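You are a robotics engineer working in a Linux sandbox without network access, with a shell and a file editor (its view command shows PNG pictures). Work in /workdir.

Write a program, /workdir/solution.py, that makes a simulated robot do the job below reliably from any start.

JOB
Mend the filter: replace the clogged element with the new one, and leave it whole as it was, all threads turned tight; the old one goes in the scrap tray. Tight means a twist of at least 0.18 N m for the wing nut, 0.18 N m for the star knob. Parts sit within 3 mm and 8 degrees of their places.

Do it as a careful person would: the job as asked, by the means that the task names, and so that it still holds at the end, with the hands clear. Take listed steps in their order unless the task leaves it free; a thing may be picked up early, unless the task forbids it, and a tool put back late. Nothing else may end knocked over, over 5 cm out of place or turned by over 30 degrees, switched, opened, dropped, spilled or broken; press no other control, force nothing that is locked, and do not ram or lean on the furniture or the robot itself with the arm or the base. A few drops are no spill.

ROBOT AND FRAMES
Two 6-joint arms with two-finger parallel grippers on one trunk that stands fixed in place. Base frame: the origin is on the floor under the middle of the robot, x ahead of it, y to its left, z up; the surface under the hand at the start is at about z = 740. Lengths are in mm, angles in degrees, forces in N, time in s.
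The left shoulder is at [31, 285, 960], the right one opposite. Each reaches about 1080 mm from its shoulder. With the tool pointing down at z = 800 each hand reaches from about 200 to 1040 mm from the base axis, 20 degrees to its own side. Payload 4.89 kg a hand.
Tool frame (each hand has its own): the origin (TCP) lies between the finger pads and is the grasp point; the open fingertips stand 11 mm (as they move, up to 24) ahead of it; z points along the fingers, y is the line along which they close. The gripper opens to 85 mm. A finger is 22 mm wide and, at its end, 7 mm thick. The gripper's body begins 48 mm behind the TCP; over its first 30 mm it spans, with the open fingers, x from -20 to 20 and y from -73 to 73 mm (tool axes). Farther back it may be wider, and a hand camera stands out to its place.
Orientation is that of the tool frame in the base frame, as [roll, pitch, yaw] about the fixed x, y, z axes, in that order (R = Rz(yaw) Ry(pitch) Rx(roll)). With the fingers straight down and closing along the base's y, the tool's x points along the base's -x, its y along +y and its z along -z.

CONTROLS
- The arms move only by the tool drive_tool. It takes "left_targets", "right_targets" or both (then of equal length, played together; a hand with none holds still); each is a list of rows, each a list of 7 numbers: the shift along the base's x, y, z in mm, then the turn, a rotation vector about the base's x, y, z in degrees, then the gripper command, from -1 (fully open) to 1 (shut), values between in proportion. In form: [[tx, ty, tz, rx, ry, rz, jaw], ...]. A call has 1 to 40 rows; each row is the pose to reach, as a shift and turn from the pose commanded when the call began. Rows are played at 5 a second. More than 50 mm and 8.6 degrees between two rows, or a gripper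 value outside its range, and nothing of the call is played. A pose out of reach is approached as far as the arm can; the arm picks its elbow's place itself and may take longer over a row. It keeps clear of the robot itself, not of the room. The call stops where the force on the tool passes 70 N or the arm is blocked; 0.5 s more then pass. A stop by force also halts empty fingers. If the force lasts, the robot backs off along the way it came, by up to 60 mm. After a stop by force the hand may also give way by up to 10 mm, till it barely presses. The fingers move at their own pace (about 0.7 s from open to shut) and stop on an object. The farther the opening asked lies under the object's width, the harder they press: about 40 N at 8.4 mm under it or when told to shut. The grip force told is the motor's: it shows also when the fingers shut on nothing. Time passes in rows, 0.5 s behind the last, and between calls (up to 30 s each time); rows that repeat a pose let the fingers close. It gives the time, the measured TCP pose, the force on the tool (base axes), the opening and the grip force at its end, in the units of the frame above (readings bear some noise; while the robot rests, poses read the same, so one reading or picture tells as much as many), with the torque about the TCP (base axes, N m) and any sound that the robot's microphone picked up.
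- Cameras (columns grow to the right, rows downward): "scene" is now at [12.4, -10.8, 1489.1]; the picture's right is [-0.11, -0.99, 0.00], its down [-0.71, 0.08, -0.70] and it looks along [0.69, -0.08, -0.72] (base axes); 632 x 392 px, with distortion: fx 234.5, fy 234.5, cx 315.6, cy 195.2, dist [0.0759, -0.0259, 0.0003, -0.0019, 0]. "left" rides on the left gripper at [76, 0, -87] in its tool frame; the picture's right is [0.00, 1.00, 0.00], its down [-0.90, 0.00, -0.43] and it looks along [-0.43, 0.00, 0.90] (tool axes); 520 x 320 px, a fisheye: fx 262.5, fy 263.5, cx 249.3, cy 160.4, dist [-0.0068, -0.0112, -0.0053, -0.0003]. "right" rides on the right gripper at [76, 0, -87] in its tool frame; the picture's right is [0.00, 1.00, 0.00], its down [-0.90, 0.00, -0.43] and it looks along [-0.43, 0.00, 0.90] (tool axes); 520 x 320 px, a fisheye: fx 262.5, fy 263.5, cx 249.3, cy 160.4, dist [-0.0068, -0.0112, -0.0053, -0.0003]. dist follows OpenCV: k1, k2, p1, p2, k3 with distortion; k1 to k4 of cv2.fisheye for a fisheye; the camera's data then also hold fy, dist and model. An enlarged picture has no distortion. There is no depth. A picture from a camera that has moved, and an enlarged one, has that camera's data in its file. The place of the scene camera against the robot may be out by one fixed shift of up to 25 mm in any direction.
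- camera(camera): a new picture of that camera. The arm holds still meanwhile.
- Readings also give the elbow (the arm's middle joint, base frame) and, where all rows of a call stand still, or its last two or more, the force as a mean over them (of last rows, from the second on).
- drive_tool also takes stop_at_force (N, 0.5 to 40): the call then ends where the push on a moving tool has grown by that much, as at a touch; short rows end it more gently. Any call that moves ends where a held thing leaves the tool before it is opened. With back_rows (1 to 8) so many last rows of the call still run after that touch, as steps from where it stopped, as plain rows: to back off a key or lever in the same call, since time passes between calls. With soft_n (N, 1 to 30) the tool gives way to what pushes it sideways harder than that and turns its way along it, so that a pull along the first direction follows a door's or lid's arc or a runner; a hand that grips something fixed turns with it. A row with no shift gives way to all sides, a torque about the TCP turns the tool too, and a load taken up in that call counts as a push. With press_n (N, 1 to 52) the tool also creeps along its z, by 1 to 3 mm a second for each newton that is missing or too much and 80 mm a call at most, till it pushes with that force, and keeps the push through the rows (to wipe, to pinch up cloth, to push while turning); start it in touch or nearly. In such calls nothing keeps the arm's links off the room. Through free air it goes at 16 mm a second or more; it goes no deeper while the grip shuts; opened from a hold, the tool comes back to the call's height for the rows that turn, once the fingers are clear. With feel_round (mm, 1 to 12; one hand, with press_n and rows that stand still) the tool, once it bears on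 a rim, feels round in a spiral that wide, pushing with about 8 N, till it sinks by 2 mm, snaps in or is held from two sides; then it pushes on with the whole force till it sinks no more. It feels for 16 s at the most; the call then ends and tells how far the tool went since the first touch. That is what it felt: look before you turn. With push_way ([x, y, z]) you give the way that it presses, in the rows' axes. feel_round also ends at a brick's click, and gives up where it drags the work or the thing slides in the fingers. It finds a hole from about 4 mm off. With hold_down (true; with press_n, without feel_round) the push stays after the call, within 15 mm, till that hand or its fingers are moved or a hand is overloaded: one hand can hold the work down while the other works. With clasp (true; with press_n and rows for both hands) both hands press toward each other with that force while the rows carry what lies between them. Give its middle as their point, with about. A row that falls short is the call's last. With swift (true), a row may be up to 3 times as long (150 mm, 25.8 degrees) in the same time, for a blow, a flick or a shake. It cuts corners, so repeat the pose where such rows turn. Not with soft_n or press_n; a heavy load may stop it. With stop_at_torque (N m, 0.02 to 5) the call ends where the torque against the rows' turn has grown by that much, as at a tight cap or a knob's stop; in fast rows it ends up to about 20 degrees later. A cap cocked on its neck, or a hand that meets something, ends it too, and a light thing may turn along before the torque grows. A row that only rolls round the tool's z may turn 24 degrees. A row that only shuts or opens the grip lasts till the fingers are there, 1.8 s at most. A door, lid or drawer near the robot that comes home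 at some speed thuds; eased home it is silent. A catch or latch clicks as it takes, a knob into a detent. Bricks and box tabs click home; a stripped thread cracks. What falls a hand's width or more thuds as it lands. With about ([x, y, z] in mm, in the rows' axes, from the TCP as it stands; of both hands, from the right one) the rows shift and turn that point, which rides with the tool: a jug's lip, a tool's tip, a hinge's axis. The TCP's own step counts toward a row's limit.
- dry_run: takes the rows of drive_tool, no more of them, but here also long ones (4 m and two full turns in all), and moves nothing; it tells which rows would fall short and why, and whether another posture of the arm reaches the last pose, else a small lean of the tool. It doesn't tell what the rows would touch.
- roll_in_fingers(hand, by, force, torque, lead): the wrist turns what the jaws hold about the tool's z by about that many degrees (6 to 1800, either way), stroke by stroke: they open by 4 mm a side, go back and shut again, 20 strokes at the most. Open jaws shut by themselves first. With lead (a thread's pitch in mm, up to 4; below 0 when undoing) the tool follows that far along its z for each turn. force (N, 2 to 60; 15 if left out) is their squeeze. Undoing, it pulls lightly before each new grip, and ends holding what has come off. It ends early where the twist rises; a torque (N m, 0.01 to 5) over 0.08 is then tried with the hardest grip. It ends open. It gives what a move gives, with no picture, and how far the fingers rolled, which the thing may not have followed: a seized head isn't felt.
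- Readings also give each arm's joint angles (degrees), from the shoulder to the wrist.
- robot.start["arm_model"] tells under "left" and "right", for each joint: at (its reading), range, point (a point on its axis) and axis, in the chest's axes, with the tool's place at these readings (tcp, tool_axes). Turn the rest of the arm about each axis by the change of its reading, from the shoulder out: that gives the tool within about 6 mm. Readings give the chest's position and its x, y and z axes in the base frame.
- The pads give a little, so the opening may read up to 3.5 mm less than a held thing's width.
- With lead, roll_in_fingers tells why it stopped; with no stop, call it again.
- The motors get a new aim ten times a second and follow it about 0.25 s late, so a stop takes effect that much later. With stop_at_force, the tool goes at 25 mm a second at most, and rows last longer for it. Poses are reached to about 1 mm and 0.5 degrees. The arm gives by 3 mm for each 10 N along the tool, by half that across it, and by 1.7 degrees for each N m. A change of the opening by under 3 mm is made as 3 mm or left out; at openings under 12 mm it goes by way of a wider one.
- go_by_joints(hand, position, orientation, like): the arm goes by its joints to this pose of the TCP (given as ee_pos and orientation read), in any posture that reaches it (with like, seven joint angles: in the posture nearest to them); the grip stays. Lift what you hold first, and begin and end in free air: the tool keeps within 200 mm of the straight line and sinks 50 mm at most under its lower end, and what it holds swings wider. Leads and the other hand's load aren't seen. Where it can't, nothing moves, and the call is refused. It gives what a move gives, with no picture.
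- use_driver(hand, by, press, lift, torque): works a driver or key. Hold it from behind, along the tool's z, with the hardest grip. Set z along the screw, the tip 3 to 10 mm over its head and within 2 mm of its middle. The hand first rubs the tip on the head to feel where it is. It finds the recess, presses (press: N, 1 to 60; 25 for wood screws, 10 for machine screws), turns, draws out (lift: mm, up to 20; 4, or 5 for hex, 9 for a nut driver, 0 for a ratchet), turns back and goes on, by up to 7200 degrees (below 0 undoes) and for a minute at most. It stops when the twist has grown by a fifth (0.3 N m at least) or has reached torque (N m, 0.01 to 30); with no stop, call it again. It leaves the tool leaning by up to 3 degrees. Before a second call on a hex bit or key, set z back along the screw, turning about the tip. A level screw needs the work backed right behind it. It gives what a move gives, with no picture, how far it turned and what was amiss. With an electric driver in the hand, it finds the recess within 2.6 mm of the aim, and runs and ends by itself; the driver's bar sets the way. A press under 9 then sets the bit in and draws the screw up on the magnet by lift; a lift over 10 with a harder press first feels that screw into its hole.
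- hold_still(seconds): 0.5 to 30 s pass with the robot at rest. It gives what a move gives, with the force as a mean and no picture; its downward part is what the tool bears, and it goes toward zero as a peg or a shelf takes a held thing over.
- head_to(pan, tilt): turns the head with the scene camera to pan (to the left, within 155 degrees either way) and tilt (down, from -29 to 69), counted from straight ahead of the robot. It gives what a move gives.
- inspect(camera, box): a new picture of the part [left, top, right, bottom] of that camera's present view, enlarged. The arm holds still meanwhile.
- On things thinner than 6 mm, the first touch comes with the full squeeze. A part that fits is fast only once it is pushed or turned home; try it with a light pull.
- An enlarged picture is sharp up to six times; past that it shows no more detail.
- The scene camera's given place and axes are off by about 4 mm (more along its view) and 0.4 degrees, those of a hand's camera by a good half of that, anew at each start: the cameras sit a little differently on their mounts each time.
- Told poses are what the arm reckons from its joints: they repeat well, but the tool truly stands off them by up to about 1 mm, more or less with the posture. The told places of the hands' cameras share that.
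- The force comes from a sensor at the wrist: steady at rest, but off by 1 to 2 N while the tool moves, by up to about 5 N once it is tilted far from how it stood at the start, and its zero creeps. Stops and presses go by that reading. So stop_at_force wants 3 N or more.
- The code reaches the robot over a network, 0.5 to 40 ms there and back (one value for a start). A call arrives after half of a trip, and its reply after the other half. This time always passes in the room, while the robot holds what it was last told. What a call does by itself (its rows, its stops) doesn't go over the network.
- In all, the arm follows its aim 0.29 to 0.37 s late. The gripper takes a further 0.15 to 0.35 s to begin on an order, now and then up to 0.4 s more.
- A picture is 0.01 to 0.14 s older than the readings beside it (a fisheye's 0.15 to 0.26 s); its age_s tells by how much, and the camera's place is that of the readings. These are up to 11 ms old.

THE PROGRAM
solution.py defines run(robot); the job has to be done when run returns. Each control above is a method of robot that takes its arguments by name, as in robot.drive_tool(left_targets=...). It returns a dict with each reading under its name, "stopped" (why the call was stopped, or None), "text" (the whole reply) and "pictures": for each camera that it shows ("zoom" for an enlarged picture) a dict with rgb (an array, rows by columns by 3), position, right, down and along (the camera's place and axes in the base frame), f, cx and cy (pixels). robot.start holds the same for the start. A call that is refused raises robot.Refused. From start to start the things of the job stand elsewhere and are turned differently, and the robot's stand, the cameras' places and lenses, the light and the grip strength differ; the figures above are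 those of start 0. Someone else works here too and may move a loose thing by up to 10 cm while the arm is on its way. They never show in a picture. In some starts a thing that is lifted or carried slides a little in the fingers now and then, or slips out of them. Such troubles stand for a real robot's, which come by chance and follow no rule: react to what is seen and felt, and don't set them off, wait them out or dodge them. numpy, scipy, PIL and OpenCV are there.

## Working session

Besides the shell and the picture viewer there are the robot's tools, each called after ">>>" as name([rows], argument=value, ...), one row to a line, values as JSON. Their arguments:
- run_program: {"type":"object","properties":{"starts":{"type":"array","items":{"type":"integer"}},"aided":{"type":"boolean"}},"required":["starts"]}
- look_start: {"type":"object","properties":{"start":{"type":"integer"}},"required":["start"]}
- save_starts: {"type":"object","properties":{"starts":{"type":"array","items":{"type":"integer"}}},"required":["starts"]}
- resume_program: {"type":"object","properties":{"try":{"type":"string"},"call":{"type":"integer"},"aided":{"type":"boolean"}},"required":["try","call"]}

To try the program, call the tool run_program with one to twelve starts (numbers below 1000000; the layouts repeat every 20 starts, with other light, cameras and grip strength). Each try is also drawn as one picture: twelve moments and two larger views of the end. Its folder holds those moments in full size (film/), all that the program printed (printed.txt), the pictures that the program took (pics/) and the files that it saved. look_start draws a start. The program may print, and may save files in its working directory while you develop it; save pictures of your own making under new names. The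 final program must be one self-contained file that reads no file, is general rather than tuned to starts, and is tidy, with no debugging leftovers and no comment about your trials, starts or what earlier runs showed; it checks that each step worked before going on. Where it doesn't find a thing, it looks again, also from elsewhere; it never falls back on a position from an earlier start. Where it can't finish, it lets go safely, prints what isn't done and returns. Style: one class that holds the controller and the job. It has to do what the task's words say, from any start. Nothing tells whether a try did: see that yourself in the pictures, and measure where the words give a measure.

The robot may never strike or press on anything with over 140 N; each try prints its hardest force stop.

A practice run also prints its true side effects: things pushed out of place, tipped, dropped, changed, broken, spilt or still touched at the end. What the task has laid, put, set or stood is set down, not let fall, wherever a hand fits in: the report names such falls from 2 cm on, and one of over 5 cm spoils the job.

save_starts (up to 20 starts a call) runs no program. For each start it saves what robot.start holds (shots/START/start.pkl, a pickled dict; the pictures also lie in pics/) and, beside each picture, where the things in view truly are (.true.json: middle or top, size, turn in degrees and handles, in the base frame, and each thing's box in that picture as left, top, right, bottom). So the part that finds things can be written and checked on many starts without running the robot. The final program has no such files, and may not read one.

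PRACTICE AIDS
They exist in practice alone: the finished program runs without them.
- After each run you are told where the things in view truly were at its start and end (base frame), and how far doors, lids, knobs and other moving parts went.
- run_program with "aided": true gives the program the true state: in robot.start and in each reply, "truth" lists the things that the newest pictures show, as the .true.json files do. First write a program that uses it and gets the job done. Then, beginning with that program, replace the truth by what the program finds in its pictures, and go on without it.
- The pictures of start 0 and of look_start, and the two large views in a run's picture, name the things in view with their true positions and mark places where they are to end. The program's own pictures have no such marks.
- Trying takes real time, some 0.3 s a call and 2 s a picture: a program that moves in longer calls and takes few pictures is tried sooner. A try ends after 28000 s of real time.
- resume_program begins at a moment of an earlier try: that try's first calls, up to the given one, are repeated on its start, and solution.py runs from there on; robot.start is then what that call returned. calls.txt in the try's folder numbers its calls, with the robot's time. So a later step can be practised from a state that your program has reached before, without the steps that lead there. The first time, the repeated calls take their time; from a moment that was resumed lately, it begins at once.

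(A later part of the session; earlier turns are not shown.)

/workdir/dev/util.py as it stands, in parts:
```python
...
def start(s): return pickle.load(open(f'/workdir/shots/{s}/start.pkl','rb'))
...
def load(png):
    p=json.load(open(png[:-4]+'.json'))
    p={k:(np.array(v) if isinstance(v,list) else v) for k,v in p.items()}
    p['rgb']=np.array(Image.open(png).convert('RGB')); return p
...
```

```bash
cd /workdir && cat dev/base.py dev/b2.py dev/b3.py; cat dev/e1.py
```

```text
import numpy as np, cv2, math
from scipy.spatial.transform import Rotation as Rot
np.set_printoptions(precision=2,suppress=True,linewidth=160)
def down(yaw):
    return Rot.from_euler('z',yaw,degrees=True).as_matrix()@np.diag([-1.,1,-1])
def jaw(w): return float(np.clip(1-2*w/85.,-1,1))
class B:
    def __init__(s,robot):
        s.r=robot; s.st=dict(robot.start); s.j={'left':-1,'right':-1}
        if 'left_ee_pos' not in s.st: s.up(robot.hold_still(seconds=0.5))
        for h in s.j:
            s.j[h]=1 if s.st[h+'_grasp_force']>5 else jaw(s.st[h+'_width'])
    def up(s,r):
        s.st.update(r); return r
    def pos(s,h): return np.array(s.st[h+'_ee_pos'],float)
    def R(s,h): return Rot.from_euler('xyz',s.st[h+'_orientation'],degrees=True).as_matrix()
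    def show(s,h,tag=''):
        t=s.st
        extra=[l for l in t['text'].split('\n') if not l.startswith(('left_','right_','chest','head pan','time_s'))]
        print(tag,'t',t['time_s'],t[h+'_ee_pos'],t[h+'_orientation'],'F',t[h+'_force'],'T',t[h+'_wrist_torque'],'w',t[h+'_width'],'g',t[h+'_grasp_force'],'stop',t['stopped'],extra)
    def go(s,h,p=None,R=None,w=None,step=40,hold=0,**k):
        p=s.pos(h) if p is None else np.array(p,float)
        d=p-s.pos(h)
        rv=np.zeros(3) if R is None else Rot.from_matrix(R@s.R(h).T).as_rotvec(degrees=True)
        if w is not None: s.j[h]=jaw(w)
        n=max(1,int(math.ceil(max(np.linalg.norm(d)/step,np.linalg.norm(rv)/8))))
        rows=[[*(d*i/n),*(rv*i/n),s.j[h]] for i in range(1,n+1)]
        rows+= [rows[-1]]*hold
        rows=[[float(x) for x in r] for r in rows]
        return s.up(s.r.drive_tool(**{h+'_targets':rows},**k))
    def rel(s,h,d,**k): return s.go(h,s.pos(h)+d,**k)
    def grip(s,h,w):
        s.j[h]=jaw(w)
        return s.up(s.r.drive_tool(**{h+'_targets':[[0,0,0,0,0,0,s.j[h]]]*2}))
    def cam(s,c): return s.up(s.r.camera(camera=c))['pictures'][c]
    def zoom(s,c,box): return s.up(s.r.inspect(camera=c,box=[int(b) for b in box]))['pictures']['zoom']
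    def truth(s):
        for t in s.st.get('truth',[]): print('   ',{k:v for k,v in t.items() if k!='box'})
    def zoom_at(s,c,p,half):
        pic=s.cam(c); u=proj(pic,p)
        H,W=pic['rgb'].shape[:2]
        return s.zoom(c,[max(0,u[0]-half),max(0,u[1]-half),min(W,u[0]+half),min(H,u[1]+half)])
def proj(pic,p):
    d=np.array(p,float)-pic['position']
    x,y,z=d@pic['right'],d@pic['down'],d@pic['along']
    m=pic.get('model')
    if m=='fisheye':
        r=np.hypot(x,y); th=np.arctan2(r,z); k=pic['dist']
        td=th*(1+k[0]*th**2+k[1]*th**4+k[2]*th**6+k[3]*th**8)
        a,b=x/np.maximum(r,1e-9)*td,y/np.maximum(r,1e-9)*td
    else:
        a,b=x/z,y/z
        if m=='radial':
            k=pic['dist']; r2=a*a+b*b; g=1+k[0]*r2+k[1]*r2**2+k[4]*r2**3
            a,b=a*g+2*k[2]*a*b+k[3]*(r2+2*a*a),b*g+k[2]*(r2+2*b*b)+2*k[3]*a*b
    return np.stack([pic['f']*a+pic['cx'],pic.get('fy',pic['f'])*b+pic['cy']],-1)
class C(B):
    def __init__(s,robot):
        B.__init__(s,robot)
        s.p={h:s.pos(h) for h in s.j}; s.yaw={}
        for h in s.j:
            R=s.R(h); s.yaw[h]=math.degrees(math.atan2(-R[0,1],R[1,1]))
    def brief(b,h,tag):
        t=b.st; print(tag,t['time_s'],'cmd',b.p[h],round(b.yaw[h]),t[h+'_ee_pos'],t[h+'_orientation'],'F',t[h+'_force'],'T',t[h+'_wrist_torque'],'w',t[h+'_width'],'g',t[h+'_grasp_force'],(b.stop or '')[:90],b.snd)
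    def tr(b,name):
        print('    TRUE',name,[(t['centre'],t['yaw'],t['tilt']) for t in b.st['truth'] if t['name']==name])
    def play(s,h,keys,**k):
        "keys: list of (pos,yaw,jaw,nrows)"
        rows=[]; p,y=s.p[h],s.yaw[h]
        for q,a,j,n in keys:
            q=np.array(q,float)
            for i in range(1,n+1):
                rows.append([*map(float,p+(q-p)*i/n-s.p[h]),0.,0.,float(y+(a-y)*i/n-s.yaw[h]),float(j)])
            p,y=q,a
        r=s.up(s.r.drive_tool(**{h+'_targets':rows},**k))
        s.stop=r['stopped']; s.snd=[l for l in r['text'].split('\n') if not l.startswith(('left','right','chest','head pan','time_s','stopped'))]
        if r['stopped']:
            import re
            m=re.search(r'row (\d+)',r['stopped']); i=int(m.group(1))-1 if m else len(rows)-1
            R=s.R(h); ym=math.degrees(math.atan2(-R[0,1],R[1,1])); ye=s.yaw[h]+rows[i][5]
            s.yaw[h]=ye+(ym-ye+180)%360-180; s.j[h]=rows[i][6]
            q=s.p[h]+rows[i][:3]; q[2]=s.pos(h)[2]; s.p[h]=q
        else:
            s.p[h],s.yaw[h],s.j[h]=p,y,rows[-1][6]
        return r
    def mv(s,h,p=None,yaw=None,w=None,step=45,hold=0,**k):
        p=s.p[h] if p is None else np.array(p,float); yaw=s.yaw[h] if yaw is None else yaw
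        d=np.linalg.norm(p-s.p[h]); j=s.j[h] if w is None else jaw(w)
        n=max(1,math.ceil(d/step),math.ceil(abs(yaw-s.yaw[h])/(8.5 if d>0 else 23.9)))
        return s.play(h,[(p,yaw,j,n)]+([(p,yaw,j,hold)] if hold else []),**k)
    def dz(s,h,d,**k): return s.mv(h,s.p[h]+[0,0,d],**k)
    def gr(s,h,w): return s.play(h,[(s.p[h],s.yaw[h],jaw(w),1)])
    def undo(s,h,span,pitch,wopen,name):
        a=s.yaw[h]; p=s.p[h].copy(); n=math.ceil(span/23.9); Z=np.array([0,0,1.])
        for i in range(24):
            keys=[] if i==0 else [(p,a+span,1,1),(p,a+span,jaw(wopen),1),(p,a,jaw(wopen),n),(p,a,jaw(wopen),1)]
            keys+=[(p,a,1,1),(p,a+span,1,n)]
            p=p+Z*pitch*span/360
            keys+=[(p+3*Z,a+span,1,1),(p+3*Z,a+span,1,3)]
            s.play(h,keys); s.brief(h,f'undo{i}')
            if s.st[h+'_force'][2]>-3: break
    def zm(s,h,p,half):
        st=s.r.start['pictures'].get(h) if 'pictures' in s.r.start else None
        R=s.R(h); f=dict(position=s.pos(h)+R@[76,0,-87],right=R@[0,1,0],down=R@[-.903,0,-.429],along=R@[-.429,0,.903],f=262.5,cx=249.3,cy=160.4,model='fisheye',dist=[0,0,0,0])
        u=proj(f,p)
        return s.zoom(h,[max(0,u[0]-half),max(0,u[1]-half),min(520,u[0]+half),min(320,u[1]+half)])
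import re
DOWN=np.diag([-1.,1,-1])
def att(yaw,lean=0): return Rot.from_euler('yz',[lean,yaw],degrees=True).as_matrix()@DOWN
class D(C):
    def __init__(s,robot):
        C.__init__(s,robot); s.Rc={h:s.R(h) for h in s.j}; s.lean={h:0 for h in s.j}; s.stop=None; s.snd=[]
    def turnto(s,h,p,yaw,lean):
        p=np.array(p,float); R1=att(yaw,lean); rv=Rot.from_matrix(R1@s.Rc[h].T).as_rotvec(degrees=True); d=p-s.p[h]
        n=max(1,math.ceil(np.linalg.norm(d)/45),math.ceil(np.linalg.norm(rv)/8.5))
        r=s.up(s.r.drive_tool(**{h+'_targets':[[*map(float,d*i/n),*map(float,rv*i/n),float(s.j[h])] for i in range(1,n+1)]}))
        s.stop=r['stopped']; assert not s.stop, s.stop
        s.p[h],s.yaw[h],s.Rc[h],s.lean[h]=p,yaw,R1,lean
    def play(s,h,keys,**k):
        y=s.yaw[h]; r=C.play(s,h,keys,**k)
        s.Rc[h]=Rot.from_euler('z',s.yaw[h]-y,degrees=True).as_matrix()@s.Rc[h]
        if s.stop and 'as much as was asked' not in s.stop: print('STOP',s.stop)
        assert not s.stop or k, s.stop
        return r
def steps(b,h,z0,z1,d,tag,lim=12):
    b.mv(h,[*b.p[h][:2],z0],step=20,stop_at_force=12)
    if b.stop: b.brief(h,'early')
    while b.p[h][2]>z1:
        b.dz(h,-d,hold=2); 
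        t=b.st; print('  ',tag,b.p[h][2],t[h+'_ee_pos'],t[h+'_force'],t[h+'_wrist_torque'],b.snd)
        if t[h+'_force'][2]>lim: break
def screw(b,h,span,pitch,wopen,name,nfast):
    a=b.yaw[h]; Z=np.array([0,0,1.]); n=math.ceil(span/23.9)
    z=b.pos(h)[2]; p=b.p[h].copy(); p[2]=z-2
    b.mv(h,p); b.play(h,[(p,a-span,1,n),(p,a-span,1,3)]); b.brief(h,'first'); b.tr(name)
    p[2]=z-pitch*span/360
    b.mv(h,p+3*Z,hold=3); b.brief(h,'pull'); b.tr(name)
    for i in range(1,20):
        b.play(h,[(p,a-span,1,1),(p,a-span,jaw(wopen),1),(p,a,jaw(wopen),n),(p,a,jaw(wopen),1),(p,a,1,1)])
        m=n if i<nfast else n*2
        b.play(h,[(p,a-span,1,m),(p,a-span,1,2)],stop_at_torque=0.1); b.brief(h,f'in{i}'); b.tr(name)
        if b.stop: break
        p=p-Z*pitch*span/360
    for i in range(14):
        b.mv(h,yaw=b.yaw[h]-3,hold=3); b.brief(h,'slow'); b.tr(name)
        if b.st[h+'_wrist_torque'][2]>0.4: break
def run(robot):
    b=D(robot); h='right'
    F=np.array([620,-130,0.])
    b.p[h]=F+[0.7,0,889]; b.yaw[h]=90; b.Rc[h]=att(90)
    b.mv(h,F+[0,0,891])
    screw(b,h,180,1.25,50,'wing nut',9)
    b.gr(h,50); b.brief(h,'open'); b.tr('wing nut'); b.mv(h,F+[0,0,960]); b.mv(h,yaw=0); b.zm(h,F+[0,0,870],50)
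    H=np.array([470,-250,0.])
    b.mv(h,H+[0,0,960],w=55); b.mv(h,H+[0,0,875.5],step=15); b.gr(h,0); b.mv(h,H+[0,0,1065]); b.mv(h,F+[1,0,1065])
    steps(b,h,956,940,2,'hood'); steps(b,h,928,908,2,'hood',6); b.tr('filter hood'); b.dz(h,1); b.gr(h,55); b.mv(h,F+[0,0,970]); b.zm(h,F+[0,0,900],60); b.tr('filter hood')
    K=np.array([471,-30,0.])
    b.mv(h,K+[0,0,970],w=55); b.mv(h,K+[0,0,800]); b.mv(h,K+[0,0,771],step=10); b.gr(h,0); b.mv(h,K+[0,0,970]); b.mv(h,F+[0,0.7,970]); b.mv(h,yaw=150); b.cam(h)
    steps(b,h,953,935,1.5,'knob',6); b.tr('star knob'); b.mv(h,[620,-130,b.p[h][2]])
    screw(b,h,300,1.0,46,'star knob',6)
    b.gr(h,50); b.brief(h,'open'); b.tr('star knob'); b.mv(h,F+[0,0,990]); b.cam(h)
```

```bash
cd /workdir && cat shots/0/pics/*scene*.true.json | head -c 3000; echo; ls shots/0/pics; python3 -c "
import pickle
s=pickle.load(open('shots/0/start.pkl','rb'))
print(s.keys()); print(s['arm_model']); print(s['text'])
for k,p in s['pictures'].items(): print(k,{a:b for a,b in p.items() if a!='rgb'})
"; cat runs/011_start0/printed.txt | cut -c1-260 | tail -60
```

```text
{"time_s": 0.0, "things": [{"name": "new element", "centre": [643.0, -268.0, 772.0], "size": [58.0, 58.0, 64.0], "yaw": 146.0, "tilt": 0, "foot_top_z": [740.0, 804.0], "box": [350, 194, 366, 214]}, {"name": "filter hood", "centre": [620.0, -130.0, 843.0], "size": [90.0, 90.0, 126.0], "yaw": -90.0, "tilt": 0, "foot_top_z": [780.0, 906.0], "handles": [[620.0, -130.0, 898.0]], "box": [314, 185, 339, 217]}, {"name": "star knob", "centre": [620.0, -130.0, 919.0], "size": [36.0, 33.0, 26.0], "yaw": -90.0, "tilt": 0, "foot_top_z": [906.0, 932.0], "box": [322, 179, 332, 189]}, {"name": "scrap", "top": [700.0, 230.0, 744.0], "size": [142.0, 112.0], "yaw": -90.0}]}
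000_left.json
000_left.png
000_left.true.json
000_right.json
000_right.png
000_right.true.json
000_scene.json
000_scene.png
000_scene.true.json
dict_keys(['stopped', 'text', 'time_s', 'left_ee_pos', 'left_orientation', 'left_force', 'left_wrist_torque', 'left_width', 'left_grasp_force', 'left_joint angles', 'left_elbow', 'right_ee_pos', 'right_orientation', 'right_force', 'right_wrist_torque', 'right_width', 'right_grasp_force', 'right_joint angles', 'right_elbow', 'chest position', 'chest axes', 'head pan, tilt', 'pictures', 'arm_model'])
{'left': {'at': [12.33, 2.84, 0.01, 81.89, 84.7, 90.0, 12.33], 'range': [[-170.0, 170.0], [-95.0, 112.0], [0.0, 0.0], [2.0, 164.0], [-66.0, 273.0], [-170.0, 170.0], [-175.0, 175.0]], 'point': [[60.0, 420.0, 0.0], [30.5, 285.2, 0.0], [30.5, 285.2, 0.0], [79.1, 408.7, 424.5], [460.4, 325.3, 460.5], [433.3, 201.3, 460.5], [530.9, 179.9, 360.5]], 'axis': [[0.0, 0.0, -1.0], [0.2135, 0.9769, 0.0], [0.0, 0.0, 0.0], [0.2135, 0.9769, 0.0], [-0.2135, -0.9769, 0.0], [0.9769, -0.2135, -0.0005], [0.0005, 0.0, 1.0]], 'slides': [False, False, False, False, False, False, False], 'tcp': [530.9, 179.9, 218.4], 'tool_axes': [[-1.0, -0.0001, 0.0005], [-0.0001, 1.0, 0.0], [-0.0005, 0.0, -1.0]]}, 'right': {'at': [-14.88, 0.11, 0.0, 85.5, 85.59, 89.97, -14.91], 'range': [[-170.0, 170.0], [-95.0, 112.0], [0.0, 0.0], [2.0, 164.0], [-66.0, 273.0], [-170.0, 170.0], [-175.0, 175.0]], 'point': [[60.0, -420.0, 0.0], [95.4, -286.6, 0.0], [95.4, -286.6, 0.0], [62.6, -413.5, 425.0], [440.4, -513.8, 455.0], [473.0, -391.1, 455.0], [569.6, -416.7, 354.9]], 'axis': [[0.0, 0.0, 1.0], [0.2568, 0.9665, 0.0], [0.0, 0.0, 0.0], [0.2568, 0.9665, 0.0], [-0.2568, -0.9665, 0.0], [-0.9665, 0.2568, 0.0004], [-0.0003, 0.0005, -1.0]], 'slides': [False, False, False, False, False, False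, False], 'tcp': [569.5, -416.6, 212.9], 'tool_axes': [[-1.0, -0.0006, 0.0003], [-0.0006, 1.0, 0.0005], [-0.0003, 0.0005, -1.0]]}}
time_s: 0.0
left_ee_pos: [530.9, 179.9, 1178.4]
left_orientation: [180.0, 0.0, -180.0]
left_force: [0.0, 0.2, 0.2]
left_wrist_torque: [-0.03, 0.01, 0.0]
left_width: 85.2
left_grasp_force: 0.1
left_joint angles: [12.3, 2.8, 0.0, 81.9, 84.7, 90.0, 12.3]
left_elbow: [79.1, 409.1, 1383.8]
right_ee_pos: [569.5, -416.6, 1173.0]
right_orientation: [180.0, 0.0, -180.0]
right_force: [-0.1, -0.2, -0.2]
right_wrist_torque: [0.02, 0.0, 0.0]
right_width: 85.2
right_grasp_force: 0.0
right_joint angles: [-14.9, 0.1, 0.0, 85.5, 85.6, 90.0, -14.9]
right_elbow: [63.0, -412.9, 1385.1]
chest position: [0.0, 0.1, 959.8]
chest axes: [[1.0, 0.0, 0.0], [0.0, 1.0, 0.0], [0.0, 0.0, 1.0]]
head pan, tilt: [-6.3, 45.8]
scene {'position': array([  12.4,  -10.8, 1489.1]), 'right': array([-0.1089, -0.9941,  0.    ]), 'down': array([-0.7123,  0.0781, -0.6975]), 'along': array([ 0.6933, -0.076 , -0.7166]), 'f': 234.5, 'cx': 315.6, 'cy': 195.2, 'fy': 234.5, 'dist': array([ 0.0759, -0.0259,  0.0003, -0.0019,  0.    ]), 'model': 'radial', 'age_s': 0.086}
right {'position': array([ 495. , -415.4, 1259.3]), 'right': array([-1.6e-03,  1.0e+00,  5.0e-04]), 'down': array([0.9032, 0.0013, 0.4292]), 'along': array([ 0.4292,  0.0011, -0.9032]), 'f': 262.5, 'cx': 249.3, 'cy': 160.4, 'fy': 263.5, 'dist': array([-0.0068, -0.0112, -0.0053, -0.0003]), 'model': 'fisheye', 'age_s': 0.217}
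left {'position': array([ 455.4,  179.8, 1265.1]), 'right': array([-1.3e-03,  1.0e+00, -3.0e-04]), 'down': array([0.9034, 0.0013, 0.429 ]), 'along': array([ 4.290e-01,  4.000e-04, -9.034e-01]), 'f': 262.5, 'cx': 249.3, 'cy': 160.4, 'fy': 263.5, 'dist': array([-0.0068, -0.0112, -0.0053, -0.0003]), 'model': 'fisheye', 'age_s': 0.229}
    TRUE star knob [([624.0, -128.0, 932.0], -151.0, 1)]
pull 546.1 cmd [ 620.   -130.    953.37] -150 [619.6, -129.6, 953.9] [-179.9, -0.1, 30.3] F [-0.2, -0.2, 0.0] T [0.03, -0.05, 0.0] w 32.4 g 39.9  []
    TRUE star knob [([624.0, -128.0, 935.0], -151.0, 1)]
in1 555.4 cmd [ 620.   -130.    950.37] -150 [619.8, -129.6, 951.2] [-179.8, 0.4, 30.6] F [0.6, -0.7, 0.3] T [0.09, 0.06, 0.0] w 0.0 g 29.4  []
    TRUE star knob [([705.0, 115.0, 754.0], -65.0, 61)]
in2 565.1 cmd [ 620.   -130.    949.53] -150 [619.6, -129.8, 950.2] [-179.8, 0.1, 30.4] F [0.2, -0.7, -0.2] T [0.09, 0.02, 0.0] w 0.0 g 30.7  []
    TRUE star knob [([705.0, 115.0, 754.0], -65.0, 61)]
in3 574.3 cmd [ 620.  -130.   948.7] -150 [619.6, -129.6, 949.5] [-179.9, 0.3, 30.3] F [0.1, -0.6, 0.4] T [0.08, 0.01, 0.01] w 0.0 g 31.6  []
    TRUE star knob [([705.0, 115.0, 754.0], -65.0, 61)]
in4 583.6 cmd [ 620.   -130.    947.87] -150 [619.8, -129.6, 948.7] [180.0, 0.2, 30.4] F [0.9, 0.0, -0.1] T [0.0, 0.15, 0.02] w 0.0 g 30.0  []
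    TRUE star knob [([705.0, 115.0, 754.0], -65.0, 61)]
in5 593.0 cmd [ 620.   -130.    947.03] -150 [619.7, -129.5, 947.5] [-179.9, 0.2, 30.2] F [0.2, -0.3, -0.1] T [0.04, 0.03, 0.0] w 0.0 g 28.7  []
    TRUE star knob [([705.0, 115.0, 754.0], -65.0, 61)]
in6 605.1 cmd [ 620.  -130.   946.2] -150 [619.8, -129.6, 946.8] [-179.9, 0.1, 30.3] F [0.1, -0.6, 0.2] T [0.08, 0.0, 0.01] w 0.0 g 31.2  []
    TRUE star knob [([705.0, 115.0, 754.0], -65.0, 61)]
in7 617.6 cmd [ 620.   -130.    945.37] -150 [619.6, -129.7, 946.1] [-179.9, 0.3, 30.1] F [0.8, -0.7, 0.3] T [0.11, 0.11, 0.0] w 0.0 g 31.6  []
    TRUE star knob [([705.0, 115.0, 754.0], -65.0, 61)]
in8 629.6 cmd [ 620.   -130.    944.53] -150 [619.5, -129.9, 945.3] [-179.9, 0.1, 30.2] F [0.8, -0.5, 1.2] T [0.04, 0.11, 0.01] w 0.0 g 27.8  []
    TRUE star knob [([705.0, 115.0, 754.0], -65.0, 61)]
in9 641.5 cmd [ 620.  -130.   943.7] -150 [619.4, -130.0, 944.6] [-179.7, 0.1, 30.5] F [0.6, -0.4, -0.3] T [0.05, 0.08, 0.0] w 0.0 g 31.1  []
    TRUE star knob [([705.0, 115.0, 754.0], -65.0, 61)]
in10 653.3 cmd [ 620.   -130.    942.87] -150 [619.6, -129.3, 943.8] [-179.8, 0.2, 30.2] F [0.3, -1.0, -0.2] T [0.13, 0.03, -0.01] w 0.0 g 31.1  []
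    TRUE star knob [([705.0, 115.0, 754.0], -65.0, 61)]
in11 665.4 cmd [ 620.   -130.    942.03] -150 [619.4, -129.5, 942.7] [-179.7, 0.2, 30.1] F [0.6, -1.7, -0.2] T [0.23, 0.08, 0.01] w 0.0 g 22.8  []
    TRUE star knob [([705.0, 115.0, 754.0], -65.0, 61)]
in12 677.5 cmd [ 620.  -130.   941.2] -150 [620.0, -129.5, 942.6] [-179.8, 0.0, 30.0] F [0.9, -1.3, 3.8] T [0.17, 0.1, 0.01] w 0.0 g 32.1  []
    TRUE star knob [([705.0, 115.0, 754.0], -65.0, 61)]
STOP stopped in row 3 (right hand): the held thing left the tool; the commanded pose is now the measured one
in13 684.6 cmd [ 620.  -130.   942.7] 124 [619.8, -129.7, 942.7] [-180.0, 0.1, -56.1] F [0.1, -1.2, 1.5] T [0.17, 0.03, 0.0] w 0.0 g 28.9 stopped in row 3 (right hand): the held thing left the tool; the commanded pose is now the []
    TRUE star knob [([705.0, 115.0, 754.0], -65.0, 61)]
slow 686.0 cmd [ 620.  -130.   942.7] 121 [619.8, -129.7, 942.7] [-180.0, 0.1, -58.9] F [0.7, -0.7, -0.1] T [0.1, 0.08, 0.0] w 0.0 g 29.2  []
    TRUE star knob [([705.0, 115.0, 754.0], -65.0, 61)]
slow 687.5 cmd [ 620.  -130.   942.7] 118 [619.8, -129.7, 942.7] [-180.0, 0.1, -62.1] F [0.8, -0.8, 0.0] T [0.11, 0.1, 0.0] w 0.0 g 28.6  []
    TRUE star knob [([705.0, 115.0, 754.0], -65.0, 61)]
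slow 688.9 cmd [ 620.  -130.   942.7] 115 [619.8, -129.7, 942.7] [180.0, 0.1, -64.8] F [0.4, -1.5, 0.1] T [0.2, 0.04, 0.01] w 0.0 g 29.8  []
    TRUE star knob [([705.0, 115.0, 754.0], -65.0, 61)]
slow 690.4 cmd [ 620.  -130.   942.7] 112 [619.8, -129.7, 942.7] [-180.0, 0.1, -68.0] F [0.8, -1.5, -0.3] T [0.21, 0.1, 0.0] w 0.0 g 29.9  []
    TRUE star knob [([705.0, 115.0, 754.0], -65.0, 61)]
slow 691.8 cmd [ 620.  -130.   942.7] 109 [619.7, -129.7, 942.7] [180.0, 0.1, -70.8] F [0.5, -1.1, 0.4] T [0.16, 0.08, 0.0] w 0.0 g 29.1  []
    TRUE star knob [([705.0, 115.0, 754.0], -65.0, 61)]
slow 693.2 cmd [ 620.  -130.   942.7] 106 [619.7, -129.7, 942.7] [180.0, 0.1, -74.1] F [0.7, -1.1, 0.2] T [0.16, 0.08, 0.0] w 0.0 g 29.7  []
    TRUE star knob [([705.0, 115.0, 754.0], -65.0, 61)]
slow 694.7 cmd [ 620.  -130.   942.7] 103 [619.7, -129.7, 942.7] [-180.0, 0.1, -77.0] F [-0.2, -0.7, 0.2] T [0.1, -0.03, 0.01] w 0.0 g 30.0  []
    TRUE star knob [([705.0, 115.0, 754.0], -65.0, 61)]
slow 696.1 cmd [ 620.  -130.   942.7] 100 [619.7, -129.7, 942.7] [-180.0, 0.1, -80.2] F [0.6, -1.1, -0.5] T [0.15, 0.08, 0.0] w 0.0 g 29.2  []
    TRUE star knob [([705.0, 115.0, 754.0], -65.0, 61)]
slow 697.5 cmd [ 620.  -130.   942.7] 97 [619.7, -129.6, 942.7] [180.0, 0.1, -83.1] F [0.6, -0.6, 0.0] T [0.09, 0.09, 0.0] w 0.0 g 29.5  []
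    TRUE star knob [([705.0, 115.0, 754.0], -65.0, 61)]
slow 699.0 cmd [ 620.  -130.   942.7] 94 [619.7, -129.6, 942.7] [180.0, 0.1, -85.9] F [0.0, -0.7, -0.1] T [0.1, -0.01, -0.01] w 0.0 g 29.6  []
    TRUE star knob [([705.0, 115.0, 754.0], -65.0, 61)]
slow 700.4 cmd [ 620.  -130.   942.7] 91 [619.6, -129.6, 942.7] [180.0, 0.1, -89.1] F [0.6, -0.8, -0.5] T [0.11, 0.07, 0.01] w 0.0 g 29.7  []
    TRUE star knob [([705.0, 115.0, 754.0], -65.0, 61)]
slow 701.9 cmd [ 620.  -130.   942.7] 88 [619.6, -129.6, 942.7] [-180.0, 0.1, -92.0] F [0.7, -0.9, -0.1] T [0.13, 0.1, -0.01] w 0.0 g 29.1  []
    TRUE star knob [([705.0, 115.0, 754.0], -65.0, 61)]
slow 703.3 cmd [ 620.  -130.   942.7] 85 [619.6, -129.6, 942.7] [180.0, 0.1, -94.8] F [0.8, -0.6, 0.4] T [0.09, 0.1, -0.01] w 0.0 g 29.8  []
    TRUE star knob [([705.0, 115.0, 754.0], -65.0, 61)]
slow 704.8 cmd [ 620.  -130.   942.7] 82 [619.6, -129.6, 942.8] [-180.0, 0.1, -97.9] F [0.5, -1.2, 0.1] T [0.17, 0.06, 0.0] w 0.0 g 29.0  []
    TRUE star knob [([705.0, 115.0, 754.0], -65.0, 61)]
open 706.6 cmd [ 620.  -130.   942.7] 82 [619.8, -129.6, 942.8] [-180.0, 0.1, -97.9] F [0.4, -0.9, 0.2] T [0.13, 0.06, 0.0] w 49.6 g 0.0  []
    TRUE star knob [([705.0, 115.0, 754.0], -65.0, 61)]
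```

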